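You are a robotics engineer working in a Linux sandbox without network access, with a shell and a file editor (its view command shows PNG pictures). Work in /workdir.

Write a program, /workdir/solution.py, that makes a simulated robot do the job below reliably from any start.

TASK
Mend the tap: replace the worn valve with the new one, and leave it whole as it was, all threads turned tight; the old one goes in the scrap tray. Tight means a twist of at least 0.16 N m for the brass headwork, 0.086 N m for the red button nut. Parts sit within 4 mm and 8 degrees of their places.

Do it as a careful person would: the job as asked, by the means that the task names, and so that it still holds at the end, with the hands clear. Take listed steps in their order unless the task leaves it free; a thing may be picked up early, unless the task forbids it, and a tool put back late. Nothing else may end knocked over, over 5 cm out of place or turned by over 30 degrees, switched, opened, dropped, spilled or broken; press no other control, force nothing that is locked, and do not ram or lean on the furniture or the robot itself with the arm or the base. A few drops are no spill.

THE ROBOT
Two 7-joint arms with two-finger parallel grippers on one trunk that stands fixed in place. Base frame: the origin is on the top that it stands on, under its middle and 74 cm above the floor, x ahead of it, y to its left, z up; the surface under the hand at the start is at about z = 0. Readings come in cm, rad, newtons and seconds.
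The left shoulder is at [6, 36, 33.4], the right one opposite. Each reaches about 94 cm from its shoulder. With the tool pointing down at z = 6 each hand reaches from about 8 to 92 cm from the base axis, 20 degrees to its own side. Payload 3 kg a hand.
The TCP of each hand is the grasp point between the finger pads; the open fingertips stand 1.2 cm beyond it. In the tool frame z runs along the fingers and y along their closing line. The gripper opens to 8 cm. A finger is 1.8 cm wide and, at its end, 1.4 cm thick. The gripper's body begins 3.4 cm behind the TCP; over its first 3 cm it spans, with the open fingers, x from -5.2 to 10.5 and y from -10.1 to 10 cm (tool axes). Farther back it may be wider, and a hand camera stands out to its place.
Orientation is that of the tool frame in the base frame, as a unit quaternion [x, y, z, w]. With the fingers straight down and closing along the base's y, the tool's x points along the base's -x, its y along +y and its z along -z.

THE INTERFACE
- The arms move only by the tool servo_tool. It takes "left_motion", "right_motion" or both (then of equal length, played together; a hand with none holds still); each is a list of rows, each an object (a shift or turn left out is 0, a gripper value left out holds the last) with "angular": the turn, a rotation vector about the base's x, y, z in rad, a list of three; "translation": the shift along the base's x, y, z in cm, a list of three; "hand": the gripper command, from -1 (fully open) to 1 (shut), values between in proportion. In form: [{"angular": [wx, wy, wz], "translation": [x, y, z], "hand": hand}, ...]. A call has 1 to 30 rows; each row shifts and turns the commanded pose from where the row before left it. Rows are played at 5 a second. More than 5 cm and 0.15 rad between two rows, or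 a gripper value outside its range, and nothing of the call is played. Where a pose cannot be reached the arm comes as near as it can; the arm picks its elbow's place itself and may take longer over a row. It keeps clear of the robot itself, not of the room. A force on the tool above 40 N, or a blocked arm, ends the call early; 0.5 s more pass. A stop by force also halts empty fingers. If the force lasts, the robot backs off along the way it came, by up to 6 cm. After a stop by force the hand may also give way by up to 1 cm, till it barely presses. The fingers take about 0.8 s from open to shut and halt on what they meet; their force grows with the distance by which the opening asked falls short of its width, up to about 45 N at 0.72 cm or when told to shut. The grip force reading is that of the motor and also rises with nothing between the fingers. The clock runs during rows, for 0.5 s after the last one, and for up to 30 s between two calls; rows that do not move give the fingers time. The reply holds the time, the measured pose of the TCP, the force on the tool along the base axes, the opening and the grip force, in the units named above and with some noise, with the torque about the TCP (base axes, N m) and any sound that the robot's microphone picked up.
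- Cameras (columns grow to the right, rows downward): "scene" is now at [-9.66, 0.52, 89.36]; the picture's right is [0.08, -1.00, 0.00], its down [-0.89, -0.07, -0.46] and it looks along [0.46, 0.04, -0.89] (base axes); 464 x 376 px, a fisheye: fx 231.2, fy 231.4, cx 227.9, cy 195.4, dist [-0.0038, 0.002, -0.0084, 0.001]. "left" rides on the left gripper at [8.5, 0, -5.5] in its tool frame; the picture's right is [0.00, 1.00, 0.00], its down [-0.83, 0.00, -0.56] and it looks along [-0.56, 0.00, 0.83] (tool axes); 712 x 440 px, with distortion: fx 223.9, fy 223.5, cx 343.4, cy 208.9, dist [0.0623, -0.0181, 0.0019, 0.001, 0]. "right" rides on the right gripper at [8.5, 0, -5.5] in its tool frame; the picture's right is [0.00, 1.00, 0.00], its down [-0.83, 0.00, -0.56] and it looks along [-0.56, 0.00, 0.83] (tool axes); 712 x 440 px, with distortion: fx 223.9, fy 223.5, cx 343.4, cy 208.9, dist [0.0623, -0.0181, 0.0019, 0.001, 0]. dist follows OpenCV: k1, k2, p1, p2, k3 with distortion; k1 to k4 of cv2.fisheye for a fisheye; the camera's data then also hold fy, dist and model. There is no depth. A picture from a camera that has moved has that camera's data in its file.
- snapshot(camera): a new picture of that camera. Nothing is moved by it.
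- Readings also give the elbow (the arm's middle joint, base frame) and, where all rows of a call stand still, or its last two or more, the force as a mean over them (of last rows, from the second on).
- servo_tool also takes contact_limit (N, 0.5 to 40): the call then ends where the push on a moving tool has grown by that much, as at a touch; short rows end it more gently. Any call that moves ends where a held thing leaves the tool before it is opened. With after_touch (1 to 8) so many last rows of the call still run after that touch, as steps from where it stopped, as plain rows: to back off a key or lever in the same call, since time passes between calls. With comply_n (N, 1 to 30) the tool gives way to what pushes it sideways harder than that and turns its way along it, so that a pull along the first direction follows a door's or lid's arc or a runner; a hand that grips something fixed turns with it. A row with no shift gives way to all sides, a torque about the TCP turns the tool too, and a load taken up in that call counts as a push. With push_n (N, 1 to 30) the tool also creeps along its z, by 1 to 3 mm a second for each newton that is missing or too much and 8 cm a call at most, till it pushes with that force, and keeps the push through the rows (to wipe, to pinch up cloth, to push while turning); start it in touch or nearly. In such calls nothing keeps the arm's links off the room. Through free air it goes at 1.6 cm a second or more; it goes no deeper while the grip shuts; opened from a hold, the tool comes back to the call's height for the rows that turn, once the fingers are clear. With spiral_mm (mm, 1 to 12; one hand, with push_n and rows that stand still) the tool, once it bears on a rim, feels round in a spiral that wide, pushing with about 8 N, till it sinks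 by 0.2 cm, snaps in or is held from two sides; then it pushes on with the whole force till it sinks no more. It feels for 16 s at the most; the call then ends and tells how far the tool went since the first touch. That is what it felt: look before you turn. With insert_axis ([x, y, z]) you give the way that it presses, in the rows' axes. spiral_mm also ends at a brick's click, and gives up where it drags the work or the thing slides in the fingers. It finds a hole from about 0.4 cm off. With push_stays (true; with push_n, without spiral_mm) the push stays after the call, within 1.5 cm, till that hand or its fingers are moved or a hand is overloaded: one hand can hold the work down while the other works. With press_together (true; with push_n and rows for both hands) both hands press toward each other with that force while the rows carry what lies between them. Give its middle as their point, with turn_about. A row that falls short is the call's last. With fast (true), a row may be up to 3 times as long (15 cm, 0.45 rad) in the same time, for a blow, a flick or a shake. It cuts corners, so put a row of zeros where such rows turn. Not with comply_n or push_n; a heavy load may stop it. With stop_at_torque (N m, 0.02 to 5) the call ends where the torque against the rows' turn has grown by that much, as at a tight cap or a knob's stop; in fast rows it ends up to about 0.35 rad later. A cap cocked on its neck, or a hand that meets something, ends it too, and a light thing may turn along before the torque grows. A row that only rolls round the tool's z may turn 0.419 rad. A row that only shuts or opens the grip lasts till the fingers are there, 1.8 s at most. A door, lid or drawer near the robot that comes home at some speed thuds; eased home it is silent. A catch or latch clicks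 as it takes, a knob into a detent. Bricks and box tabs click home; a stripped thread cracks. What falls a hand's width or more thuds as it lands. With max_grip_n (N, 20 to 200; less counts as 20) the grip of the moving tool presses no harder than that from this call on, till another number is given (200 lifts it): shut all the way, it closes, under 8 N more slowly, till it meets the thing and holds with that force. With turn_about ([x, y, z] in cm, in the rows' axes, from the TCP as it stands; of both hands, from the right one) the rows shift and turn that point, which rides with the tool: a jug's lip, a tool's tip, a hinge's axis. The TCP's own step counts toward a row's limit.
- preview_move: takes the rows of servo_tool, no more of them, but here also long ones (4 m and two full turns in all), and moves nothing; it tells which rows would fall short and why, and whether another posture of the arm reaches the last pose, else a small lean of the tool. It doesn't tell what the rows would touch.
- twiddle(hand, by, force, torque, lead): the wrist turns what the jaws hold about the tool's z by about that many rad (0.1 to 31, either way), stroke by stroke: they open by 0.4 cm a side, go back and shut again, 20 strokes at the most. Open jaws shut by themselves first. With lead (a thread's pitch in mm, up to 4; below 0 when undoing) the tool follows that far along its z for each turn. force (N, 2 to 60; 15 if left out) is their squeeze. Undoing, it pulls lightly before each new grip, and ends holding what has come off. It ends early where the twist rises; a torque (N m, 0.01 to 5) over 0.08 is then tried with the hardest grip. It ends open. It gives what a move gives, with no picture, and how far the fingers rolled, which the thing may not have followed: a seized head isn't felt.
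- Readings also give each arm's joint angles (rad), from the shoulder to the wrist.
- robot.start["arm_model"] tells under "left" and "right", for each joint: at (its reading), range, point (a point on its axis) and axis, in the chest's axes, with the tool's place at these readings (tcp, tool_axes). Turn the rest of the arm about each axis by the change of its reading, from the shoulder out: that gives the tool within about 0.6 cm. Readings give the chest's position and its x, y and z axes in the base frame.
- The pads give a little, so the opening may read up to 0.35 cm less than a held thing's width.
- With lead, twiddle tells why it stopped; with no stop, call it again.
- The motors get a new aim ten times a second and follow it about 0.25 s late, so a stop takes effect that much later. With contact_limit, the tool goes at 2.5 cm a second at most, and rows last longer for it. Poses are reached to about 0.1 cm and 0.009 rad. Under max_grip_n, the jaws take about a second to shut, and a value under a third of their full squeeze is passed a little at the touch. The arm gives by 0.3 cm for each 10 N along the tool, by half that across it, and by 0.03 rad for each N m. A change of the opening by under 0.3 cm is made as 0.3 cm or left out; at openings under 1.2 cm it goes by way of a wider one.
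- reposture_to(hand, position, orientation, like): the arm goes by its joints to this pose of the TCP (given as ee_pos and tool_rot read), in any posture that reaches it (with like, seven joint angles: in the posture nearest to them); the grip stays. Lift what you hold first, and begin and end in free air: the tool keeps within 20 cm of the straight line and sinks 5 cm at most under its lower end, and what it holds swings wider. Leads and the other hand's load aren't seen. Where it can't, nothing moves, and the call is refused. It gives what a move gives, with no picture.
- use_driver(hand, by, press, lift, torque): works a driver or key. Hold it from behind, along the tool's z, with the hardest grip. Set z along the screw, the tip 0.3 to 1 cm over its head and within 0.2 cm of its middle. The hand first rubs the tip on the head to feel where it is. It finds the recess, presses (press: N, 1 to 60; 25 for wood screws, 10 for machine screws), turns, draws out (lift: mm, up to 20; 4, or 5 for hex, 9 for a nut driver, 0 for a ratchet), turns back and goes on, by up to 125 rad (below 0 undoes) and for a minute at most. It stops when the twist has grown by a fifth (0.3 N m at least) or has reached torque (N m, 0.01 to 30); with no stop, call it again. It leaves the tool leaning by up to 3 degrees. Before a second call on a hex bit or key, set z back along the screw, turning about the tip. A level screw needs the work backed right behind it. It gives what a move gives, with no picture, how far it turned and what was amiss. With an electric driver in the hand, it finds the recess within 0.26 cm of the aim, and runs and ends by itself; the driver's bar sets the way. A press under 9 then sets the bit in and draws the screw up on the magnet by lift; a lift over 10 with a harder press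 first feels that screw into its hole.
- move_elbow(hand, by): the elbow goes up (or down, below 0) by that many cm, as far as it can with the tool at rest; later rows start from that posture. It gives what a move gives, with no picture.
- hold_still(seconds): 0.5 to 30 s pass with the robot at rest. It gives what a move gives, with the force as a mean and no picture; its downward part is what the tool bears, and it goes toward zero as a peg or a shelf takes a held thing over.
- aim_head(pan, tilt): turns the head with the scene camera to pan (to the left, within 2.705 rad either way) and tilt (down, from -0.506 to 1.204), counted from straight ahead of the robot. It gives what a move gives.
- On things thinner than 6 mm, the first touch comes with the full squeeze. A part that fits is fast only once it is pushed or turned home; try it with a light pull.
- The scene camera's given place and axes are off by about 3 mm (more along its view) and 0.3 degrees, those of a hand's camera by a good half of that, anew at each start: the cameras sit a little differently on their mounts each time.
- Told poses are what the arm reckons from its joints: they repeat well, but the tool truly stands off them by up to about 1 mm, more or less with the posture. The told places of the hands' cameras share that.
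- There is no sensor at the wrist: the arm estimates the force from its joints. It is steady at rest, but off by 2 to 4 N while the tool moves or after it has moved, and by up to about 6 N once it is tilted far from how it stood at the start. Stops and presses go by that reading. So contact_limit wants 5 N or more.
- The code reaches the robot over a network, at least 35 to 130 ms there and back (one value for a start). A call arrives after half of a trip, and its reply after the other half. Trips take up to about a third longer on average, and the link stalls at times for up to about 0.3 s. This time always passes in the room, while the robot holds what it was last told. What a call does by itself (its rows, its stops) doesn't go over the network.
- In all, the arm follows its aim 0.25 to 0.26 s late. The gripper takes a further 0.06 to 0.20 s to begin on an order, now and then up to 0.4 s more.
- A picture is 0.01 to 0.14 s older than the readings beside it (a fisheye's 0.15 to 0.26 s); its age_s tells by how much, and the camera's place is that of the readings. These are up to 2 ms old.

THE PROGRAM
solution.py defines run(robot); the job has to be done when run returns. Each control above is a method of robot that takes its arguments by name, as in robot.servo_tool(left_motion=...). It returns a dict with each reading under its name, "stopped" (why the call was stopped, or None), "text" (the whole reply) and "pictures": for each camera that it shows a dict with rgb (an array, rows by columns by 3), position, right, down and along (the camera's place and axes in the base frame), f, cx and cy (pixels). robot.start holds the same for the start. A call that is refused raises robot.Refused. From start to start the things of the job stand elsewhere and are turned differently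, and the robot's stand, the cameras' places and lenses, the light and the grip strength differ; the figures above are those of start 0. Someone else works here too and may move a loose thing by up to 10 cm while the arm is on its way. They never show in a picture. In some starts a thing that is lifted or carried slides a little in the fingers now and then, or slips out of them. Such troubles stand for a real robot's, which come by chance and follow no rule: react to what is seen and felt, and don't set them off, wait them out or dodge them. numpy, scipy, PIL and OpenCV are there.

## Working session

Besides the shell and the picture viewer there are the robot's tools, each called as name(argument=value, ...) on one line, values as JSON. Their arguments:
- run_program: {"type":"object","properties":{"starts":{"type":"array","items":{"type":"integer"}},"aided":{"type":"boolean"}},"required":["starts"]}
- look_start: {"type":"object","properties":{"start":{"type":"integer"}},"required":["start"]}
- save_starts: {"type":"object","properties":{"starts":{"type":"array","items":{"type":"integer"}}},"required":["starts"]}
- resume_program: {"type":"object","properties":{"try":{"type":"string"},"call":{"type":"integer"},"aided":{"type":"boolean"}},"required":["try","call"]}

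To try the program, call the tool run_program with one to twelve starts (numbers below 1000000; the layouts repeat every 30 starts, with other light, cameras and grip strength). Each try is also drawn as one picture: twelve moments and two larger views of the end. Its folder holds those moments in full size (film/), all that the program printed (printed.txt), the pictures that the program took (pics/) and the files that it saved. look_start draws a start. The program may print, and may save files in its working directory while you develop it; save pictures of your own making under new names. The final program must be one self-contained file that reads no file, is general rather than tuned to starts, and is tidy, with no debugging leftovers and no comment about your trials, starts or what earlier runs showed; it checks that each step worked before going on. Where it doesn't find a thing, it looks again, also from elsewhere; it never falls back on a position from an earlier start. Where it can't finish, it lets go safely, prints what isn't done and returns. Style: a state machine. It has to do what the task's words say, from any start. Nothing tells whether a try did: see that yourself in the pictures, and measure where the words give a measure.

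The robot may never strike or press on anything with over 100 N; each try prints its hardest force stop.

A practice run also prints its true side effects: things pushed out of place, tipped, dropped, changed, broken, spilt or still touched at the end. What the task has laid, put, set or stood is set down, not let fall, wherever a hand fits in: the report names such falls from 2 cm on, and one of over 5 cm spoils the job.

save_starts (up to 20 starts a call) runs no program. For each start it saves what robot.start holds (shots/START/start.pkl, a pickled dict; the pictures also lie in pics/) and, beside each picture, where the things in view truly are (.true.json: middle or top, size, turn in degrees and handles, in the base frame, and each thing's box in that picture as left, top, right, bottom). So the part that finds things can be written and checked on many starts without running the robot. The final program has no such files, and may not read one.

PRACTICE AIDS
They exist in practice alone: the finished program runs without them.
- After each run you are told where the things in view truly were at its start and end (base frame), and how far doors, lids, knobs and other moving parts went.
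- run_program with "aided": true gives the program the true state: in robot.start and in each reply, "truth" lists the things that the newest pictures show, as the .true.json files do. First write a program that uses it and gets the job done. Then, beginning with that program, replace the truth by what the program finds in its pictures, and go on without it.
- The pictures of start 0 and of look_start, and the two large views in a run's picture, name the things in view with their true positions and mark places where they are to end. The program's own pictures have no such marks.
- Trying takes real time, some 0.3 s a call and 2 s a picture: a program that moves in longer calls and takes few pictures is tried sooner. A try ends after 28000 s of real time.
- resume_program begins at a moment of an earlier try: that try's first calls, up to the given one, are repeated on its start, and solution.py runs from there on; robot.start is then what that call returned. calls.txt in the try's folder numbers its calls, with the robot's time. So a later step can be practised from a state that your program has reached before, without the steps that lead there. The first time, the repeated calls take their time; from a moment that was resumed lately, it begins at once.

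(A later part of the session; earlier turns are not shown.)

```bash
cd /workdir; cat dev/s/c_things.py; cat dev/s/b_see.py
```

```text
# --------------------------------------------------------------------------------------------------
# The things of the job
# --------------------------------------------------------------------------------------------------

def strokes(lines, spacing):
    """Lines through points, cut into short strokes: an array by stroke, end and axis."""
    pieces = []
    for line in map(np.array, lines):
        for start, end in zip(line, line[1:]):
            points = np.linspace(start, end, int(np.linalg.norm(end - start) / spacing) + 2)
            pieces.append(np.stack([points[:-1], points[1:]], 1))
    return np.concatenate(pieces)


def ring(z, radius, sides=24):
    """A closed line round the upright axis; the radius is that of the circle inside it."""
    angles = (2 * np.arange(sides + 1) + 1) * math.pi / sides
    radius /= math.cos(math.pi / sides)
    return np.stack([radius * np.cos(angles), radius * np.sin(angles), np.full(sides + 1, z)], 1)


def rectangle(length, width):
    return ring(0, 0.5, 4) * [length, width, 1]


class Drawing:
    """A thing that is known by a few lines."""

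    def __init__(self, *lines, spacing=0.4):
        self.lines = strokes(lines, spacing)
        self.span = 1 + np.linalg.norm(self.lines[..., :2], axis=-1).max() + 2 * self.lines[..., 2].max()

    def outline(self, place, eye):
        return place.put(self.lines)


class Solid:
    """A turned part: its rims from the foot up, as (height, radius) or (height, radius, sides), further
    lines on it, the tilts at which it can rest, the turn after which it looks the same again, and the
    turns after which it nearly does."""

    def __init__(self, rims, marks=(), tilts=(0.0,), symmetry=0.0, twins=()):
        self.heights, self.radii = np.array([rim[:2] for rim in rims]).T
        self.height, self.tilts, self.symmetry, self.twins = self.heights[-1], tilts, symmetry, twins
        self.lines = strokes([*(ring(*rim) for rim in rims), *marks], 0.15)
        self.radius = np.linalg.norm(self.lines[..., :2], axis=-1).max()
        self.span = 1 + self.radius + self.height / 2
        self.half = np.array([0, 0, self.height / 2])

    def rest(self, tilt):
        """How high its middle lies over what it rests on."""
        return float(np.max((self.lines[:, 0] - self.half) @ [math.sin(tilt), 0, -math.cos(tilt)]))

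    def outline(self, place, eye):
        """The rims, marks and flanks that can be seen from the eye."""
        eye = place.rot.inv().apply(eye - place.middle) + self.half
        lines = [self.lines]
        for h0, r0, h1, r1 in zip(self.heights, self.radii, self.heights[1:], self.radii[1:]):
            graze = (r0 + (r1 - r0) / max(h1 - h0, 1e-3) * (eye[2] - h0)) / max(math.hypot(*eye[:2]), 1e-3)
            if h1 - h0 > 0.1 and abs(graze) < 1:
                sides = math.atan2(eye[1], eye[0]) + np.array([-1, 1]) * math.acos(graze)
                lines.append(strokes([[point(r0 * heading(side), h0), point(r1 * heading(side), h1)] for side in sides], 0.15))
        lines = np.concatenate(lines)
        rays = eye - lines.mean(1)
        probes = lines.mean(1) + np.geomspace(0.08, 6, 24)[:, None, None] * rays / np.linalg.norm(rays, axis=1)[:, None]
        inside = np.hypot(probes[..., 0], probes[..., 1]) < np.interp(probes[..., 2], self.heights, self.radii, 0, 0) - 0.02
        return place.put(lines[~inside.any(0)] - self.half)

    def evidence(self, plans, place):
        """What speaks for or against a place, besides the outline."""
        return 0.0


class Nut(Solid):
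    """The nut tells which way up it is by its red button."""

    def evidence(self, plans, place):
        button, axis = place.put(ring(0, 0.4) + self.half), place.rot.apply([0, 0, 1])
        reds = [np.mean(plan.sample(plan.tint(RED), button) > 0.25) for plan in plans
                if axis @ (plan.view.origin - place.middle) > 0.25 * np.linalg.norm(plan.view.origin - place.middle)]
        return 0.5 * (np.mean(reds) - 0.5) if reds else 0.0


class Handle(Solid):
    """The handle tells which way up it is by the seams in the underside of its hub."""
    SEAMS = strokes([[[0.45 * x, y, -0.65], [0.9 * x, y, -0.65]] for x in (-1, 1) for y in (-0.54, -0.34, 0.34, 0.54)], 0.1)

    def evidence(self, plans, place):
        if place.tilt == 0:
            return 0.0
        return max(np.mean([plan.score(replace(place, yaw=place.yaw + turn).put(self.SEAMS)) for plan in plans])
                   for turn in (0, QUARTER)) - 0.15


@dataclass(eq=False)
class Part:
    """A part of the tap. Its heights count from its foot."""
    name: str
    shape: Solid
    seat: float             # the level of its foot on the tap
    entry: float            # the level of its foot where it may first meet the tap
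    grip: float             # the TCP's height on it when it is held upright
    width: float            # the opening then
    opening: float          # the opening that passes over it
    side_grip: tuple        # the height at which it is held when it has fallen over, and the opening then
    shoulder: tuple         # the height of a face that the fingertips can feel on the tap, and the opening for that
    turns: int = 0          # of its thread
    pitch: float = 0.0
    squeeze: float = 0.0    # the grip to screw it in with, in N: the fingers slip well above the twist called for

    @property
    def mouth(self):
        """The level of its foot when it stands loose on the tap."""
        return self.seat + self.turns * self.pitch


SPOKE = np.array([[0.97, 0.45, 0.65], [1.6, 0.45, 0.65], [2.3, 0.65, 0.65], [2.72, 0.55, 0.65], [2.9, 0.25, 0.65]])
SPOKES = [Place(np.zeros(3), k * QUARTER).put(np.vstack([SPOKE, SPOKE[::-1] * [1, -1, 1]])) for k in range(4)]

NUT = Part('red button nut',
           Nut([(0, 0.68), (0.22, 0.9), (1.1, 0.9), (1.2, 0.73)], [ring(0, 0.3)], (0, QUARTER, math.pi)),
           seat=15.0, entry=15.6, grip=1.42, width=1.8, opening=2.9, side_grip=(0.6, 1.8), shoulder=(1.2, 0.0),
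           turns=6, pitch=0.095, squeeze=32)
HANDLE = Part('cross handle',
              Handle([(0, 0.96, 4), (1.3, 0.96, 4)], [*SPOKES, ring(0, 0.37, 4), ring(1.3, 0.37, 4)], (0, math.pi), QUARTER),
              seat=13.7, entry=15.6, grip=1.38, width=2.9, opening=6.0, side_grip=(0.65, 5.7), shoulder=(1.3, 1.3))
COLLAR = Part('spindle collar',
              Solid([(0, 1.02), (1.2, 1.02)], [ring(0, 0.62), ring(1.2, 0.62)], (0, QUARTER)),
              seat=12.5, entry=15.6, grip=1.4, width=2.0, opening=3.2, side_grip=(0.6, 2.0), shoulder=(1.2, 1.4))
COVER = Part('bell cover',
             Solid([(0, 2.05), (1.75, 2.05), (2.5, 1.7), (3.0, 0.62)], [ring(0, 1.7)], (0, QUARTER, 2.0, math.pi)),
             seat=9.5, entry=13.4, grip=2.8, width=4.0, opening=5.4, side_grip=(1.1, 4.0), shoulder=(2.95, 1.6))
HEADWORK = Part('brass headwork',
                Solid([(0, 1.1), (0.6, 1.1), (0.6, 1.3, 6), (2.2, 1.3, 6), (2.2, 0.87), (2.8, 0.87), (2.8, 0.52), (4.8, 0.52),
                       (4.8, 0.32, 4), (6.05, 0.32, 4), (6.05, 0.22), (6.7, 0.22)], (), (0, QUARTER), math.pi, (TURN / 6, TURN / 3)),
                seat=8.9, entry=11.4, grip=3.6, width=1.75, opening=3.5, side_grip=(4.45, 1.0), shoulder=(2.2, 2.2),
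                turns=3, pitch=0.2, squeeze=200)
NEW_VALVE = Part('new valve',
                 Solid([(0, 1.05), (0.6, 1.05), (0.6, 0.3), (3.3, 0.3)], (), (0, 1.87)),
                 seat=8.1, entry=9.5, grip=2.9, width=0.55, opening=2.4, side_grip=(2.4, 0.55), shoulder=(3.3, 0.0))
WORN_VALVE = replace(NEW_VALVE, name='worn valve')
MENDED = [NEW_VALVE, HEADWORK, COVER, COLLAR, HANDLE, NUT]

BUTTON = Drawing(ring(0, 0.73), spacing=0.1)
PLATE = Drawing(rectangle(16, 14) + [1.5, 0, 0])
TRAY = Drawing(rectangle(12, 13))
BOARD = Drawing(rectangle(10, 10))
TUB = Drawing(rectangle(23, 30))
LEAFLET = Drawing([[8, -21, 15], [0, -21, 0], [0, 21, 0], [8, 21, 15]])
BUTTON_TOP, BODY_TOP, PLATE_TOP, TRAY_RIM, TRAY_FLOOR, BOARD_TOP, TUB_RIM = 16.2, 9.5, 2.3, 2.5, 0.4, 0.9, 9.0


def find_button(views, near, reach):
    """The red button on the whole tap, or None."""
    middle, redness = patch(views, RED, point(near, BUTTON_TOP), reach, 1.3)
    return locate(views, BUTTON, Place(middle), 0.4, cell=0.05) if redness > 0.3 else None


def fit_camera(sightings):
    """The tap's axis and the camera's error that best explain the button's places in uncorrected views."""
    def misses(unknowns):
        button, error = point(unknowns, BUTTON_TOP), np.append(unknowns[2:], [0, 0])
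        pixels = [np.subtract(View(view.picture, error).pixels(button)[:2], view.pixels(place.middle)[:2])
                  for view, place in sightings]
        return np.append(np.ravel(pixels) / 0.6, unknowns[2:] / np.repeat([0.17, 0.003], 3))

    unknowns = least_squares(misses, np.append(sightings[-1][1].xy, np.zeros(6)), loss='soft_l1', f_scale=2.0).x
    return unknowns[:2], np.append(unknowns[2:], [0, 0])


def find_part(views, shape, xy, floors, reach, cell=0.05, tilts=None):
    """The likeliest place and posture of a part that rests near xy on one of these levels."""
    found = []
    for floor, tilt in product(floors, tilts or shape.tilts):
        guess = Place(point(xy, floor + shape.rest(tilt)), 0.0, tilt)
        plans = [Plan(view, guess.middle, reach + shape.span, cell) for view in views]
        if 0 < tilt < math.pi:
            places = [match(plans, shape, guess, reach, yaws) for yaws in np.arange(0, TURN, TURN / 48).reshape(2, -1)]
        else:
            place = match(plans, shape, guess, reach, np.arange(0, shape.symmetry + 0.01, 0.1))
            places = [place, *(match(plans, shape, place, cell, [place.yaw + turn]) for turn in shape.twins)]
        found += [replace(place, score=place.score + shape.evidence(plans, place)) for place in places]
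    return max(found, key=lambda place: place.score)


# --------------------------------------------------------------------------------------------------
# Seeing. A picture of the hand camera is redrawn as the plan of a level plane. Things are found by
# laying the outline that they would have on the edges in that plan.
# --------------------------------------------------------------------------------------------------

class View:
    """A picture of the hand camera, put right by the error of the camera's told place.

    The error is a shift and a turn in the camera's own axes, then a shift along the base's x and y."""

    def __init__(self, picture, error):
        self.picture = picture
        told = np.array([picture['right'], picture['down'], picture['along']], float).T
        self.origin = np.asarray(picture['position'], float) + told @ error[:3] + point(error[6:], 0)
        self.axes = told @ Rotation.from_rotvec(error[3:6]).as_matrix()

    def pixels(self, points):
        """Where points show in the picture, and whether they do so clear of the fingers."""
        picture = self.picture
        k1, k2, p1, p2, k3 = picture['dist']
        local = (points - self.origin) @ self.axes
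        depth = np.maximum(local[..., 2], 1e-3)
        x, y = local[..., 0] / depth, local[..., 1] / depth
        square = np.minimum(x * x + y * y, 4.0)
        gain = 1 + square * (k1 + square * (k2 + square * k3))
        u = picture['cx'] + picture['f'] * (x * gain + 2 * p1 * x * y + p2 * (square + 2 * x * x))
        v = picture['cy'] + picture['fy'] * (y * gain + 2 * p2 * x * y + p1 * (square + 2 * y * y))
        rows, columns = picture['rgb'].shape[:2]
        return u, v, (square < 3.3) & (y < 0.24) & (u > 1) & (u < columns - 2) & (v > 1) & (v < rows - 2)

    def cast(self, points, z):
        """Where the rays from the camera through the points meet the level z."""
        rays = points - self.origin
        return self.origin[:2] + rays[..., :2] * (z - self.origin[2]) / rays[..., 2:]


class Plan:
    """A view redrawn on a level square round a middle. Its rows go along x, its columns along y."""

    def __init__(self, view, middle, half, cell):
        self.view, self.z, self.cell, self.corner = view, middle[2], cell, middle[:2] - half
        steps = np.arange(round(2 * half / cell) + 1) * cell
        self.xy = self.corner + np.stack(np.meshgrid(steps, steps, indexing='ij'), -1)
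        points = np.dstack([self.xy, np.full(self.xy.shape[:2], self.z)])
        u, v, self.seen = view.pixels(points)
        cells_a_pixel = np.linalg.norm(points - view.origin, axis=-1) / view.picture['f'] / cell
        blur = max(0.7, 0.5 / cells_a_pixel[len(steps) // 2, len(steps) // 2])
        smooth = cv2.GaussianBlur(np.asarray(view.picture['rgb'], np.float32), (0, 0), blur)
        rgb = cv2.remap(smooth, np.float32(u), np.float32(v), cv2.INTER_CUBIC, borderMode=cv2.BORDER_REPLICATE)
        self.tone = np.log(rgb.clip(0, 255) + 12)
        scale = np.float32(np.maximum(cells_a_pixel, 1) * self.seen / 8)[..., None]
        along_x, along_y = (cv2.Sobel(self.tone, cv2.CV_32F, *order) * scale for order in ((0, 1), (1, 0)))
        self.steepness = np.sqrt(np.mean(along_x ** 2 + along_y ** 2, -1))
        slopes = np.dstack([np.mean(along_x ** 2 - along_y ** 2, -1), np.mean(2 * along_x * along_y, -1)])
        self.edges, self.ridges = (slopes / (self.steepness ** 2 + full ** 2)[..., None] for full in (0.03, 0.15))

    def tint(self, mix):
        """A mix of red over green and green over blue, which does not change with the brightness."""
        return np.float32(-np.diff(self.tone, axis=-1) @ mix * self.seen)

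    def sample(self, field, points):
        """The values of a field on this plan where the points show."""
        return map_coordinates(field, ((self.view.cast(points, self.z) - self.corner) / self.cell).T, order=1)

    def wanted(self, outline):
        """The edge value that each stroke of an outline calls for, weighted by its length."""
        run = np.diff(self.view.cast(outline, self.z), axis=1)[:, 0]
        length, doubled = np.linalg.norm(run, axis=1), 2 * np.arctan2(run[:, 1], run[:, 0])
        return -np.stack([np.cos(doubled), np.sin(doubled)], 1) * (length / length.sum())[:, None]

    def score(self, outline, sharp=False):
        """How well the edges follow an outline, from about 0 to 1. Sharp favours their steepest line."""
        field, wanted = self.ridges if sharp else self.edges, self.wanted(outline)
        return float(sum(self.sample(field[..., k], outline.mean(1)) @ wanted[:, k] for k in (0, 1)))

    def slide(self, outline, cells):
        """The scores of an outline shifted by up to so many cells either way."""
        places = np.round((self.view.cast(outline.mean(1), self.z) - self.corner) / self.cell).astype(int)
        low, size = places.min(0), np.ptp(places, axis=0) + 1
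        stencil = np.zeros((*size, 2), np.float32)
        np.add.at(stencil, tuple((places - low).T), self.wanted(outline))
        crop = np.float32([[1, 0, cells - low[1]], [0, 1, cells - low[0]]])
        window = cv2.warpAffine(self.edges, crop, tuple(int(n) for n in size[::-1] + 2 * cells))
        return cv2.matchTemplate(window, stencil, cv2.TM_CCORR)


RED, ORANGE, BRASS = (1.0, -1.5), (1.0, 0.3), (-1.2, 1.0)


@dataclass
class Place:
    """A thing's middle, its yaw, how far its axis tilts towards that yaw, and how well it showed."""
    middle: np.ndarray
    yaw: float = 0.0
    tilt: float = 0.0
    score: float = 0.0

    @property
    def xy(self):
        return self.middle[:2]

    @property
    def rot(self):
        return Rotation.from_euler('yz', [self.tilt, self.yaw])

    def put(self, points):
        """Points given in the thing's own axes, in the base frame."""
        return points @ self.rot.as_matrix().T + self.middle


def match(plans, shape, guess, reach, yaws=(0.0,)):
    """Where within reach of a guess, and at which of the yaws, a shape lies best on the edges."""
    cell = plans[0].cell
    cells, place = math.ceil(reach / cell), replace(guess, score=-math.inf)
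    for yaw in yaws:
        scores = sum(plan.slide(shape.outline(replace(guess, yaw=yaw), plan.view.origin), cells) for plan in plans)
        if scores.max() > place.score:
            shift = (np.array(np.unravel_index(scores.argmax(), scores.shape)) - cells) * cell
            place = Place(guess.middle + point(shift, 0), yaw, guess.tilt, scores.max())

    def fit(change, sharp=True):
        moved = Place(place.middle + point(change, 0), change[2])
        return np.mean([plan.score(moved.put(outline), sharp) for plan, outline in zip(plans, outlines)])

    simplex = np.vstack([np.zeros(3), np.diag([2 * cell, 2 * cell, 0.04])])
    for _ in range(2):
        outlines = [shape.outline(place, plan.view.origin) - place.middle for plan in plans]
        best = minimize(lambda change: -fit(change), simplex[0], method='Nelder-Mead',
                        options={'initial_simplex': simplex, 'xatol': 0.005, 'fatol': 0.002}).x
        place = Place(place.middle + point(best, 0), place.yaw + best[2], place.tilt, fit(best, False))
    return place


def locate(views, shape, guess, reach, yaws=(0.0,), cell=0.25):
    """Match a shape in views."""
    return match([Plan(view, guess.middle, reach + shape.span, cell) for view in views], shape, guess, reach, yaws)


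def patch(views, mix, middle, half, size, allowed=lambda xy: True):
    """The middle of the patch of that size in which the views show most of a tint, and how much that is."""
    plans = [Plan(view, middle, half, size / 9) for view in views]
    votes = sum(cv2.GaussianBlur(plan.tint(mix).clip(0, 1), (0, 0), 2.5) for plan in plans) * allowed(plans[0].xy)
    return point(plans[0].xy.reshape(-1, 2)[votes.argmax()], middle[2]), votes.max()


def oddities(views, earlier, middle):
    """The places where small things stand out in all the views, from their surroundings and from earlier views
    if there are any. Those that stand out most and lie near the middle come first."""
    logs, count = 0.0, 0
    for view, before in zip(views, earlier or [None] * len(views)):
        plan = Plan(view, middle, 45, 0.16)
        tone, seen = plan.tone, plan.seen
        if before:
            old = Plan(before, middle, 45, 0.16)
            tone, seen = tone - old.tone + 3, seen & old.seen
        odd = np.abs(tone - cv2.medianBlur(np.uint8(np.clip(40 * tone, 0, 255)), 31) / 40).max(-1)
        logs, count = logs + seen * np.log(cv2.GaussianBlur(odd * seen, (0, 0), 4) + 0.02), count + seen
    odd = np.float32((count > 0) * np.exp(logs / np.maximum(count, 1) - np.linalg.norm(plan.xy - middle[:2], axis=-1) / 40))
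    peaks = (odd == cv2.dilate(odd, np.ones((17, 17)))) & (odd > 0.06)
    return plan.xy[peaks][np.argsort(-odd[peaks])]
```

```bash
cd /workdir; cat dev/s/z_dev.py dev/s/x2.py dev/lg.sh dev/lc.sh dev/ed.py; cat dev/base.py; ls runs | tail -30
```

```text
# ---- development harness ----
import pickle, time, traceback
LOG = open('log.txt', 'w')
def log(*a):
    print(*a, file=LOG); LOG.flush()
def r2(v, n=2): return np.round(np.asarray(v, float), n).tolist()
TRUE = {NUT: 'red button nut', HANDLE: 'cross handle', COLLAR: 'black spindle collar', COVER: 'bell cover', HEADWORK: 'brass headwork', NEW_VALVE: 'new valve', WORN_VALVE: 'worn valve'}

class Spy:
    def __init__(s, robot):
        s.r = robot; s.start = robot.start; s.Refused = robot.Refused; s.T = {}; s.n = 0; s.t = 0; s.job = None; s.state = ''; s.previews = 0
        s.note(robot.start)
    def note(s, rep):
        for t in rep.get('truth', []) or []: s.T[t['name']] = dict(t, seen=s.n)
        s.t = rep.get('t', s.t)
    def snapshot(s, camera):
        rep = s.r.snapshot(camera=camera); s.n += 1; s.note(rep)
        pic = dict(rep['pictures'][camera]); ok, pic['rgb'] = cv2.imencode('.png', pic['rgb'])
        pickle.dump(dict(pic=pic, truth=rep.get('truth'), known=dict(s.T), error=s.job.error.copy(), tap=s.job.room.tap and (s.job.room.tap.middle.copy(), s.job.room.tap.yaw)), open('%03d_%s.pk' % (s.n, s.state), 'wb'))
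        return rep
    def preview_move(s, **k):
        s.previews += 1; return s.r.preview_move(**k)
    def __getattr__(s, name):
        f = getattr(s.r, name)
        def call(**k):
            rep = f(**k); s.note(rep)
            rows = k.get('right_motion'); opts = {a: b for a, b in k.items() if 'motion' not in a}
            if 'left_motion' not in k:
                log('      . %6.1f' % rep['t'], name[:5], len(rows or []), [r['hand'] for r in rows or [] if 'hand' in r] or '', opts or '', r2(rep['right_ee_pos']), 'F', rep['right_wrist_force'], 'T', rep['right_ft_torque'][2], 'w', rep['right_grip_width'], 'q', r2(rep['right_joint angles'], 1), (rep['stopped'] or '')[:90], *[l for l in rep['text'].split('\n') if l.startswith(('fingers', 'strokes', 'sound', 'heard', 'the right tool'))])
            return rep
        return call

def truth(spy, part):
    t = spy.T.get(TRUE[part])
    return '-' if not t else '%s yaw %s tilt %s%s' % (t['centre'], t['yaw'], t.get('tilt'), '' if t['seen'] == spy.n else ' (old)')
def show(p): return p and '%s yaw %d tilt %d score %.2f' % (r2(p.middle), math.degrees(p.yaw), math.degrees(p.tilt), p.score)

def spied(name, after=None):
    plain = getattr(Job, name)
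    def state(self, *a, **k):
        spy = self.robot
        if after is None:
            spy.state = name + '_' + self.part.name.split()[-1]
            if name != 'choose': log('%6.1f' % spy.t, name.upper(), self.part.name, 'previews', spy.previews, 'cpu %.0f' % time.process_time())
        try: out = plain(self, *a, **k)
        except (Trouble, spy.Refused) as e:
            log('   TROUBLE in', name, ':', str(e)[:200]); raise
        if after: log('  ', name, after(self, out, *a))
        return out
    setattr(Job, name, state)
for _n in ('survey', 'aim', 'choose', 'take', 'unscrew', 'set_down', 'find', 'pick', 'fit', 'screw', 'tighten_headwork', 'tighten_nut', 'check', 'recover', 'give_up', 'finish'): spied(_n)
spied('examine', lambda s, out, xy: '%s -> %s | true %s' % (r2(xy, 1), show(out), truth(s.robot, s.part)))
spied('see_on_tap', lambda s, out: '%s | true %s' % (show(out), truth(s.robot, s.part)))
spied('feel', lambda s, out, yaw: 'foot-seat %s' % (out and round(out - s.part.seat, 2)))
spied('first_in_reach', lambda s, p, poses: '%s yaw %.2f lean %.2f' % (r2(p.pos), p.yaw, p.lean))
_centre = Job.centre_tap
def centre(s):
    _centre(s); log('      centre', r2(s.room.tap.xy), r2(s.error[6:]))
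Job.centre_tap = centre
_screw = Job.screw
def screw(s):
    s.look(); log('   contact', truth(s.robot, s.part), 'wanted', round(math.degrees(s.room.tap.yaw + s.handle_yaw)), 'axis', r2(s.room.tap.xy)); return _screw(s)
Job.screw = screw
_locate = locate
def locate(views, shape, guess, reach, *a, **k):
    out = _locate(views, shape, guess, reach, *a, **k)
    if shape is not BUTTON: log('      locate', [n for n in ('PLATE', 'TRAY', 'BOARD', 'TUB', 'LEAFLET') if globals()[n] is shape][0], show(out))
    return out
_find_part = find_part
def find_part(views, *a, **k):
    out = _find_part(views, *a, **k); log('      find_part', len(views), show(out)); return out

def run(robot):
    spy = Spy(robot); job = spy.job = Job(spy)
    try: job.run()
    except Exception:
        log(traceback.format_exc()); print(traceback.format_exc()[-900:])
    log('END', spy.t, 'troubles', {p.name: n for p, n in job.troubles.items()})

# ---- experiment: drops ----
_hover = Job.hover
RNG = DROP = None
def rng(s):
    global RNG, DROP
    if RNG is None:
        RNG = np.random.default_rng(int(1000 * abs(s.robot.start['right_ee_pos'][0] + s.robot.start['right_ee_pos'][1])))
        DROP = [[HANDLE, COVER, WORN_VALVE], [HEADWORK, COLLAR, NEW_VALVE], [HANDLE, HEADWORK, NUT], [COVER, NEW_VALVE, HEADWORK]][int(RNG.integers(0, 4))][:]
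    return RNG
def hover(s, pose, opening=None):
    arm, r = s.arm, rng(s)
    if s.hold and s.part in DROP and distance(arm.pose.pos, pose.pos) > 8:
        DROP.remove(s.part)
        level = s.flight_level(pose)
        if arm.pose.pos[2] < level: s.go(arm.pose.at(level))
        share = r.uniform(0.6, 1.0) if s.part is not NEW_VALVE else r.uniform(0.0, 0.4)
        mid = Pose(point(arm.pose.pos + share * (pose.pos - arm.pose.pos), level), arm.pose.yaw, arm.pose.lean)
        s.go(mid)
        lean = -r.uniform(0.6, 1.0)
        tipped = Pose(point(mid.pos, max(6, s.room.lowest(replace(mid, lean=lean), 8.0, hold=s.hold) + 0.5)), mid.yaw, lean)
        if s.part is not HANDLE and arm.reaches([tipped.at(level + 2), tipped]) and s.room.clear_of_wall(mid, tipped): s.go(tipped.at(max(level + 2, tipped.pos[2]))); s.go(tipped)
        log('   INJECTED DROP', s.part.name, r2(arm.pose.pos), 'lean %.2f' % arm.pose.lean)
        arm.open(min(8, s.hold.width + 2)); arm.shut(LIGHT)
        raise Trouble('injected drop')
    return _hover(s, pose, opening)
Job.hover = hover
_th = Job.tighten_headwork
def th(s):
    out = _th(s); k = int(rng(s).integers(0, 3)); s.square_yaw += k * math.pi / 3; log('   INJECTED square error', k * 60); return out
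Job.tighten_headwork = th
#!/bin/bash
# top-level log of a run between two sim times
awk -v a=${2:-0} -v b=${3:-9999} '/^ *[0-9]+\.[0-9] [A-Z]/{t=$1} t>=a&&t<=b&&!/^      /{print}' /workdir/runs/$1/log.txt | sed 's/ previews.*//' | cut -c1-${4:-170}
#!/bin/bash
# all lines of a run's log between two sim times
awk -v a=$2 -v b=$3 '/^ *[0-9]+\.[0-9] [A-Z]/{t=$1} /^      \. /{t=$2} t>=a&&t<=b&&!/centre/{print}' /workdir/runs/$1/log.txt | sed 's/ previews.*//; s/^      //; s/ T -\?[0-9.]* / /' | cut -c1-${4:-200}
def sub(f, a, b):
    f='/workdir/dev/s/'+{'A':'a_arm','B':'b_see','C':'c_things','D':'d_room','J':'e_job','Z':'z_dev'}.get(f,f)+'.py'
    s=open(f).read(); assert s.count(a)==1, (f, a, s.count(a)); open(f,'w').write(s.replace(a,b))
import sys, time; sys.path.insert(0,'/workdir/dev')
for _f in ('a_arm','b_see','c_things','d_room','e_job'): exec(compile(open('/workdir/dev/s/%s.py'%_f).read(),_f,'exec'))
from pk import load, mont, proj, crop, glob
R='/workdir/runs/'
def r2(v,n=2): return np.round(np.asarray(v,float),n).tolist()
def show(p): return p and '%s yaw %d tilt %d score %.2f' % (r2(p.middle), math.degrees(p.yaw), math.degrees(p.tilt), p.score)
def overlay(view, outline, half=60, sc=2.2, gamma=0.7):
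    u,v,_=view.pixels(outline); c=np.array([u.mean(),v.mean()])
    M=np.array([[sc,0,half*sc-c[0]*sc],[0,sc,half*sc-c[1]*sc]])
    im=cv2.warpAffine(view.picture['rgb'],M,(int(2*half*sc),)*2,flags=cv2.INTER_CUBIC); im=((im/255)**gamma*255).astype(np.uint8)
    for a,b in zip(u.mean(1),v.mean(1)):
        x,y=M@[a,b,1]; 
        if 0<=x<im.shape[1]-1 and 0<=y<im.shape[0]-1: im[int(round(y)),int(round(x))]=(0,255,0)
    return im
PARTS={'nut':NUT,'handle':HANDLE,'collar':COLLAR,'cover':COVER,'headwork':HEADWORK,'valve':NEW_VALVE}
TRUE={'nut': 'red button nut', 'handle': 'cross handle', 'collar': 'black spindle collar', 'cover': 'bell cover', 'headwork': 'brass headwork', 'valve': 'new valve', 'worn': 'worn valve'}
027_start18
027_start33
027_start44
027_start5
027_start7
028_start18
028_start33
028_start44
028_start5
028_start7
029_start32
029_start35
029_start36
029_start41
029_start44
029_start53
029_start56
029_start59
030_start31
030_start34
030_start37
030_start38
030_start42
030_start47
031_start31
031_start34
031_start37
031_start38
031_start42
031_start53
```

```bash
cd /workdir; dev/lg.sh 031_start42 0 9999 190 | grep -v "first_in_reach\|feel foot" | head -150
```

```text
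   0.0 SURVEY red button nut
  11.7 AIM red button nut
  26.8 TAKE red button nut
  44.1 UNSCREW red button nut
 115.6 SET_DOWN red button nut
   TROUBLE in set_down : the hand cannot get there
 120.6 RECOVER red button nut
   TROUBLE in recover : it found no way there; nothing moved
 123.5 RECOVER red button nut
 131.6 SET_DOWN red button nut
 144.8 TAKE cross handle
   see_on_tap [20.11, 10.02, 14.35] yaw 20 tilt 0 score 0.67 | true [20.2, 10.0, 14.4] yaw -70.0 tilt 0
 160.7 SET_DOWN cross handle
   INJECTED DROP cross handle [27.01, 3.32, 17.98] lean 0.00
   TROUBLE in set_down : injected drop
 166.4 RECOVER cross handle
 172.3 FIND cross handle
   examine [27.0, 3.2] -> None | true [25.7, 2.8, 1.9] yaw -73.0 tilt 44
   examine [19.3, 13.6] -> None | true [25.7, 2.8, 1.9] yaw -73.0 tilt 44
   examine [25.5, 4.3] -> None | true [25.7, 2.8, 1.9] yaw -73.0 tilt 44
   examine [27.0, 2.2] -> None | true [25.7, 2.8, 1.9] yaw -73.0 tilt 44
   examine [23.3, 11.5] -> None | true [25.7, 2.8, 1.9] yaw -73.0 tilt 44
   examine [25.2, 15.7] -> None | true [25.7, 2.8, 1.9] yaw -73.0 tilt 44
   examine [21.3, 17.9] -> None | true [25.7, 2.8, 1.9] yaw -73.0 tilt 44
   examine [19.3, -11.1] -> None | true [25.7, 2.8, 1.9] yaw -73.0 tilt 44
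   examine [6.5, 6.9] -> None | true [25.7, 2.8, 1.9] yaw -73.0 tilt 44
   examine [27.9, 6.2] -> None | true [25.7, 2.8, 1.9] yaw -73.0 tilt 44
   examine [27.0, 9.9] -> None | true [25.7, 2.8, 1.9] yaw -73.0 tilt 44
   examine [24.2, 17.4] -> None | true [25.7, 2.8, 1.9] yaw -73.0 tilt 44
   examine [13.3, 0.8] -> None | true [25.7, 2.8, 1.9] yaw -73.0 tilt 44
   TROUBLE in find : it is nowhere to be seen
 259.6 RECOVER cross handle
 267.1 FIND cross handle
   examine [19.2, 13.5] -> None | true [25.7, 2.8, 1.9] yaw -73.0 tilt 44
   examine [25.6, 4.2] -> None | true [25.7, 2.8, 1.9] yaw -73.0 tilt 44
   examine [23.5, 11.3] -> None | true [25.7, 2.8, 1.9] yaw -73.0 tilt 44
   examine [21.3, 18.0] -> None | true [25.7, 2.8, 1.9] yaw -73.0 tilt 44
   examine [25.1, 15.9] -> None | true [25.7, 2.8, 1.9] yaw -73.0 tilt 44
   examine [23.3, 7.4] -> None | true [25.7, 2.8, 1.9] yaw -73.0 tilt 44
   examine [6.4, 6.8] -> None | true [25.7, 2.8, 1.9] yaw -73.0 tilt 44
   examine [8.9, 7.4] -> None | true [25.7, 2.8, 1.9] yaw -73.0 tilt 44
   examine [28.0, 6.3] -> None | true [25.7, 2.8, 1.9] yaw -73.0 tilt 44
   examine [26.7, 10.5] -> None | true [25.7, 2.8, 1.9] yaw -73.0 tilt 44
   examine [31.8, -9.4] -> None | true [25.7, 2.8, 1.9] yaw -73.0 tilt 44
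   examine [36.1, 52.2] -> [35.54, 53.88, 0.65] yaw 83 tilt 180 score 0.55 | true [25.7, 2.8, 1.9] yaw -73.0 tilt 44
 365.5 TAKE spindle collar
 378.7 SET_DOWN spindle collar
 392.1 TAKE bell cover
   TROUBLE in take : stopped in row 3 (right hand): the held thing left the tool; the commanded pose is now the measured one
 405.7 RECOVER bell cover
 419.6 TAKE bell cover
 431.6 SET_DOWN bell cover
 445.4 TAKE brass headwork
 461.5 UNSCREW brass headwork
 508.6 SET_DOWN brass headwork
   INJECTED DROP brass headwork [44.5, -12.26, 6.0] lean -0.76
   TROUBLE in set_down : injected drop
 518.8 RECOVER brass headwork
 530.5 FIND brass headwork
   examine [44.4, -12.3] -> [42.97, -15.79, 1.3] yaw 270 tilt 90 score 0.36 | true [42.8, -15.8, 1.3] yaw -2.0 tilt 90
 532.5 TAKE worn valve
 548.3 SET_DOWN worn valve
 562.4 FIND worn valve
   examine [27.7, -13.8] -> [27.56, -13.89, 2.05] yaw 0 tilt 0 score 0.75 | true [27.6, -13.8, 2.1] yaw -70.0 tilt 0
 570.5 FIND new valve
   examine [22.4, 37.3] -> [22.0, 37.0, 2.55] yaw 3 tilt 0 score 0.81 | true [22.0, 37.0, 2.6] yaw -90.0 tilt 0
 578.4 PICK new valve
 604.5 SET_DOWN new valve
 625.7 FIND new valve
   examine [38.3, -23.0] -> [38.34, -22.94, 1.65] yaw -1 tilt 0 score 0.68 | true [38.4, -22.9, 1.7] yaw -90.0 tilt 0
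 629.0 PICK new valve
 645.0 FIT new valve
 656.8 CHECK new valve
 667.7 FIND brass headwork
   examine [43.0, -15.8] -> [42.75, -15.78, 1.3] yaw 268 tilt 90 score 0.44 | true [42.8, -15.8, 1.3] yaw -2.0 tilt 90
 679.1 PICK brass headwork
 690.4 SET_DOWN brass headwork
   TROUBLE in set_down : stopped in row 3 (right hand): the held thing left the tool; the commanded pose is now the measured one
 692.3 RECOVER brass headwork
 698.0 FIND brass headwork
   examine [42.7, -16.9] -> [41.0, -19.12, 1.3] yaw 271 tilt 90 score 0.41 | true [41.0, -19.1, 1.3] yaw -88.0 tilt 90
 709.3 PICK brass headwork
 721.7 SET_DOWN brass headwork
 743.2 FIND brass headwork
   examine [46.3, -20.0] -> [46.27, -19.87, 3.35] yaw 179 tilt 0 score 0.63 | true [46.3, -19.9, 3.3] yaw -178.0 tilt 0
 746.0 PICK brass headwork
 765.9 FIT brass headwork
   contact [20.2, 10.0, 12.8] yaw -66.0 tilt 0 wanted 20 axis [20.18, 10.03]
 775.8 SCREW brass headwork
 817.4 TIGHTEN_HEADWORK brass headwork
   see_on_tap [20.13, 10.07, 12.25] yaw 111 tilt 0 score 0.60 | true [20.2, 10.0, 12.3] yaw -68.0 tilt 0
   see_on_tap [20.12, 10.07, 12.25] yaw 111 tilt 0 score 0.62 | true [20.2, 10.0, 12.3] yaw -68.0 tilt 0
   INJECTED square error 60
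 869.0 CHECK brass headwork
 876.1 FIND bell cover
   examine [39.3, -14.0] -> [39.18, -13.84, 1.5] yaw 0 tilt 0 score 0.82 | true [39.3, -13.8, 1.5] yaw -68.0 tilt 0
 881.6 PICK bell cover
 896.3 FIT bell cover
 916.5 CHECK bell cover
 924.6 FIND spindle collar
   examine [28.3, -2.0] -> [28.29, -1.98, 0.6] yaw 2 tilt 0 score 0.68 | true [28.4, -2.0, 0.6] yaw -70.0 tilt 0
 928.1 PICK spindle collar
 944.1 FIT spindle collar
 957.0 CHECK spindle collar
 963.3 FIND cross handle
   examine [35.5, 53.9] -> None | true [26.6, 3.1, 1.9] yaw -58.0 tilt 30
   examine [22.2, 37.5] -> None | true [26.6, 3.1, 1.9] yaw -58.0 tilt 30
   examine [19.5, 13.5] -> None | true [26.6, 3.1, 1.9] yaw -58.0 tilt 30
   examine [23.3, 11.8] -> None | true [26.6, 3.1, 1.9] yaw -58.0 tilt 30
   examine [36.3, 43.9] -> None | true [26.6, 3.1, 1.9] yaw -58.0 tilt 30
   examine [25.3, 15.8] -> None | true [26.6, 3.1, 1.9] yaw -58.0 tilt 30
   examine [36.1, 52.7] -> None | true [26.6, 3.1, 1.9] yaw -58.0 tilt 30
   examine [27.0, 40.7] -> None | true [26.6, 3.1, 1.9] yaw -58.0 tilt 30
   examine [27.3, 35.8] -> None | true [26.6, 3.1, 1.9] yaw -58.0 tilt 30
   examine [26.9, 32.2] -> None | true [26.6, 3.1, 1.9] yaw -58.0 tilt 30
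   examine [24.1, 17.7] -> None | true [26.6, 3.1, 1.9] yaw -58.0 tilt 30
   examine [26.5, 11.1] -> None | true [26.6, 3.1, 1.9] yaw -58.0 tilt 30
   TROUBLE in find : it is nowhere to be seen
1045.6 GIVE_UP cross handle
1048.7 FINISH cross handle
END 1052.3 troubles {'red button nut': 2, 'cross handle': 13, 'bell cover': 1, 'brass headwork': 2}
```

```bash
cd /workdir; dev/lc.sh 031_start42 113 135 260; echo; dev/lc.sh 031_start42 400 420 260; echo;  dev/lc.sh 031_start42 686 698 260
```

```text
.  114.4 servo 7  {'contact_limit': 8} [20.17, 10.03, 17.66] F [0.1, 0.6, -0.4] w 1.75 q [0.3, 0.1, 0.9, 2.5, -0.1, 0.6, -3.2] 
.  115.6 servo 3   [20.15, 10.0, 19.18] F [0.7, -1.6, 0.5] w 1.75 q [0.3, 0.0, 0.9, 2.4, -0.0, 0.7, -3.2] 
 115.6 SET_DOWN red button nut
   first_in_reach [31.35, 19.05, 1.49] yaw 4.00 lean 0.00
.  117.1 servo 4   [28.63, 16.84, 18.06] F [0.8, 0.5, 1.1] w 1.75 q [0.4, 0.4, 0.7, 2.1, -0.4, 0.8, -3.1] 
.  119.8 servo 7   [28.77, 16.86, 20.24] F [0.2, 1.4, 0.6] w 1.75 q [0.2, 0.5, 0.9, 2.6, 0.0, -0.6, -3.6] 
.  120.6 servo 2   [28.72, 16.88, 20.23] F [0.2, 1.4, 0.6] w 1.75 q [0.2, 0.5, 0.9, 2.6, 0.0, -0.6, -3.6] 
   TROUBLE in set_down : the hand cannot get there
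 120.6 RECOVER red button nut
.  121.4 servo 1   [28.72, 16.88, 20.23] F [0.2, 1.4, 0.6] w 1.75 q [0.2, 0.5, 0.9, 2.6, 0.0, -0.6, -3.6] 
.  123.5 servo 8   [28.7, -3.3, 26.06] F [2.6, 1.3, 2.8] w 1.75 q [-1.5, 0.4, 2.0, 3.0, -0.9, -0.4, -3.2] 
   TROUBLE in recover : it found no way there; nothing moved
 123.5 RECOVER red button nut
.  124.4 servo 1   [28.71, -3.29, 26.06] F [2.5, 1.0, 2.7] w 1.75 q [-1.5, 0.4, 2.0, 3.0, -0.9, -0.4, -3.2] 
.  125.2 servo 2   [28.71, -3.29, 26.06] F [2.4, 1.0, 2.6] w 1.75 q [-1.5, 0.4, 2.0, 3.0, -0.9, -0.4, -3.2] 
.  131.6 repos 0  {'hand': 'right', 'position': [36.0, -10.0, 28.0], 'orientation': [-0.9672510256938004, -0.2538216958699378, 0.0, -0.0], 'like': [0.714090698612158, -0.2, 0.0, 2.5, 0.0, 0.8, -2.9407605734486095]} [35.99, -9.96, 28.02] F [1.3, -0.6, 0.2] w 1.
 131.6 SET_DOWN red button nut
   first_in_reach [30.35, 21.05, 1.49] yaw 3.66 lean 0.00
.  134.3 servo 10   [30.38, 21.03, 13.9] F [0.3, -1.1, 1.0] w 1.75 q [1.0, 0.5, 0.2, 1.9, -0.1, 0.7, -2.4] 

.  400.0 servo 1   [20.15, 10.09, 13.96] F [1.5, 0.8, -0.5] w 1.6 q [0.8, 0.2, 0.4, 2.5, -0.1, 0.5, -2.3] 
.  401.2 servo 1 [-0.3500000000000001]  [20.16, 10.09, 13.95] F [1.5, 0.8, -0.4] w 5.4 q [0.8, 0.2, 0.4, 2.5, -0.1, 0.5, -2.3] 
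.  402.8 servo 5  {'contact_limit': 9} [20.14, 10.07, 12.32] F [0.5, 0.0, 1.4] w 5.4 q [0.8, 0.2, 0.4, 2.5, -0.2, 0.5, -2.3] 
.  404.4 servo 1 [1.0] {'max_grip_n': 22} [20.13, 10.07, 12.3] F [0.5, 0.2, 1.4] w 3.98 q [0.8, 0.2, 0.4, 2.5, -0.2, 0.5, -2.3] 
.  405.7 servo 3   [20.17, 10.06, 13.78] F [0.7, 1.8, 0.7] w 3.02 q [0.8, 0.2, 0.4, 2.5, -0.1, 0.5, -2.3] stopped in row 3 (right hand): the held thing left the tool; the commanded pose is now the
   TROUBLE in take : stopped in row 3 (right hand): the held thing left the tool; the commanded pose is now the measured one
 405.7 RECOVER bell cover
.  406.5 servo 1   [20.19, 10.04, 13.78] F [0.6, 1.0, 1.0] w 1.07 q [0.8, 0.2, 0.4, 2.5, -0.1, 0.5, -2.3] 
.  408.2 servo 1 [-0.3500000000000001]  [20.19, 10.04, 13.77] F [0.4, 1.7, 1.0] w 5.4 q [0.8, 0.2, 0.4, 2.5, -0.1, 0.5, -2.3] 
.  409.2 servo 2   [20.2, 10.04, 17.65] F [0.0, -0.6, -0.3] w 5.4 q [0.8, 0.1, 0.5, 2.5, -0.1, 0.6, -2.3] 
.  411.2 servo 7   [20.15, -9.94, 27.96] F [0.2, 0.9, 1.7] w 5.4 q [0.9, -0.8, 0.2, 2.9, 0.2, 1.0, -2.7] 
.  412.8 repos 0  {'hand': 'right', 'position': [36.0, -10.0, 28.0], 'orientation': [-0.9669439984974705, -0.25498883067641204, 0.0, -0.0], 'like': [0.714090698612158, -0.2, 0.0, 2.5, 0.0, 0.8, -2.943174259039191]} [36.05, -9.99, 27.97] F [1.4, 0.6, -0.3] w 5.
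.  415.2 servo 8 [0.6]  [20.07, 10.09, 17.93] F [0.7, -0.2, 1.4] w 1.6 q [0.9, 0.1, 0.3, 2.4, -0.0, 0.6, -2.4] 
.  417.8 servo 10  {'contact_limit': 7} [20.15, 10.02, 14.32] F [0.3, 2.1, -0.2] w 1.6 q [0.9, 0.1, 0.3, 2.5, -0.1, 0.6, -2.3] 
.  419.6 servo 8  {'contact_limit': 6} [20.15, 10.03, 13.72] F [0.7, 0.7, 0.7] w 1.6 q [0.9, 0.2, 0.3, 2.5, -0.1, 0.5, -2.3] stopped in row 6 (right hand): the force on the tool changed by as much as was asked; the 
   feel foot-seat -0.01
 419.6 TAKE bell cover

.  687.6 servo 14  {'contact_limit': 9} [42.72, -16.86, 1.46] F [0.0, 0.6, 1.7] w 2.7 q [0.4, 0.4, 0.2, 2.6, 0.8, 0.1, -1.8] 
.  689.2 servo 1 [1.0] {'max_grip_n': 22} [42.71, -16.88, 1.44] F [0.0, 0.6, 1.9] w 1.05 q [0.4, 0.4, 0.2, 2.6, 0.8, 0.1, -1.8] 
.  690.4 servo 3   [42.69, -16.88, 2.93] F [0.3, 2.0, -1.2] w 1.05 q [0.4, 0.4, 0.1, 2.6, 0.8, 0.1, -1.8] 
 690.4 SET_DOWN brass headwork
   first_in_reach [38.35, -22.96, 4.57] yaw -1.07 lean -1.30
.  692.3 servo 3   [42.7, -16.92, 12.6] F [1.4, 0.3, -0.3] w 0.0 q [0.6, 0.0, -0.1, 2.7, 0.4, 0.4, -1.4] stopped in row 3 (right hand): the held thing left the tool; the commanded pose is now the
   TROUBLE in set_down : stopped in row 3 (right hand): the held thing left the tool; the commanded pose is now the measured one
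 692.3 RECOVER brass headwork
.  693.1 servo 1   [42.68, -16.94, 12.63] F [0.9, 0.0, 0.1] w 0.0 q [0.6, 0.0, -0.1, 2.7, 0.4, 0.4, -1.4] 
.  694.3 servo 1 [0.125]  [42.68, -16.94, 12.63] F [1.0, 0.0, 0.1] w 3.5 q [0.6, 0.0, -0.1, 2.7, 0.4, 0.4, -1.4] 
.  695.1 servo 1   [42.68, -16.94, 12.63] F [1.0, 0.0, 0.1] w 3.5 q [0.6, 0.0, -0.1, 2.7, 0.4, 0.4, -1.4] 
.  696.9 servo 6   [35.9, -10.01, 28.07] F [1.1, 1.6, -0.2] w 3.5 q [0.6, -0.4, 0.1, 2.7, 0.2, 0.8, -1.0] 
.  698.0 repos 0  {'hand': 'right', 'position': [36.0, -10.0, 28.0], 'orientation': [-0.7029162945625972, 0.7112725798443156, 0.0, 0.0], 'like': [0.714090698612158, -0.2, 0.0, 2.5, 0.0, 0.8, -0.8448879874392308]} [35.98, -10.04, 28.0] F [-0.9, 1.1, 2.4] w 3.5 
 698.0 FIND brass headwork
   first_in_reach [42.78, -10.92, 11.35] yaw 1.56 lean 0.00
```

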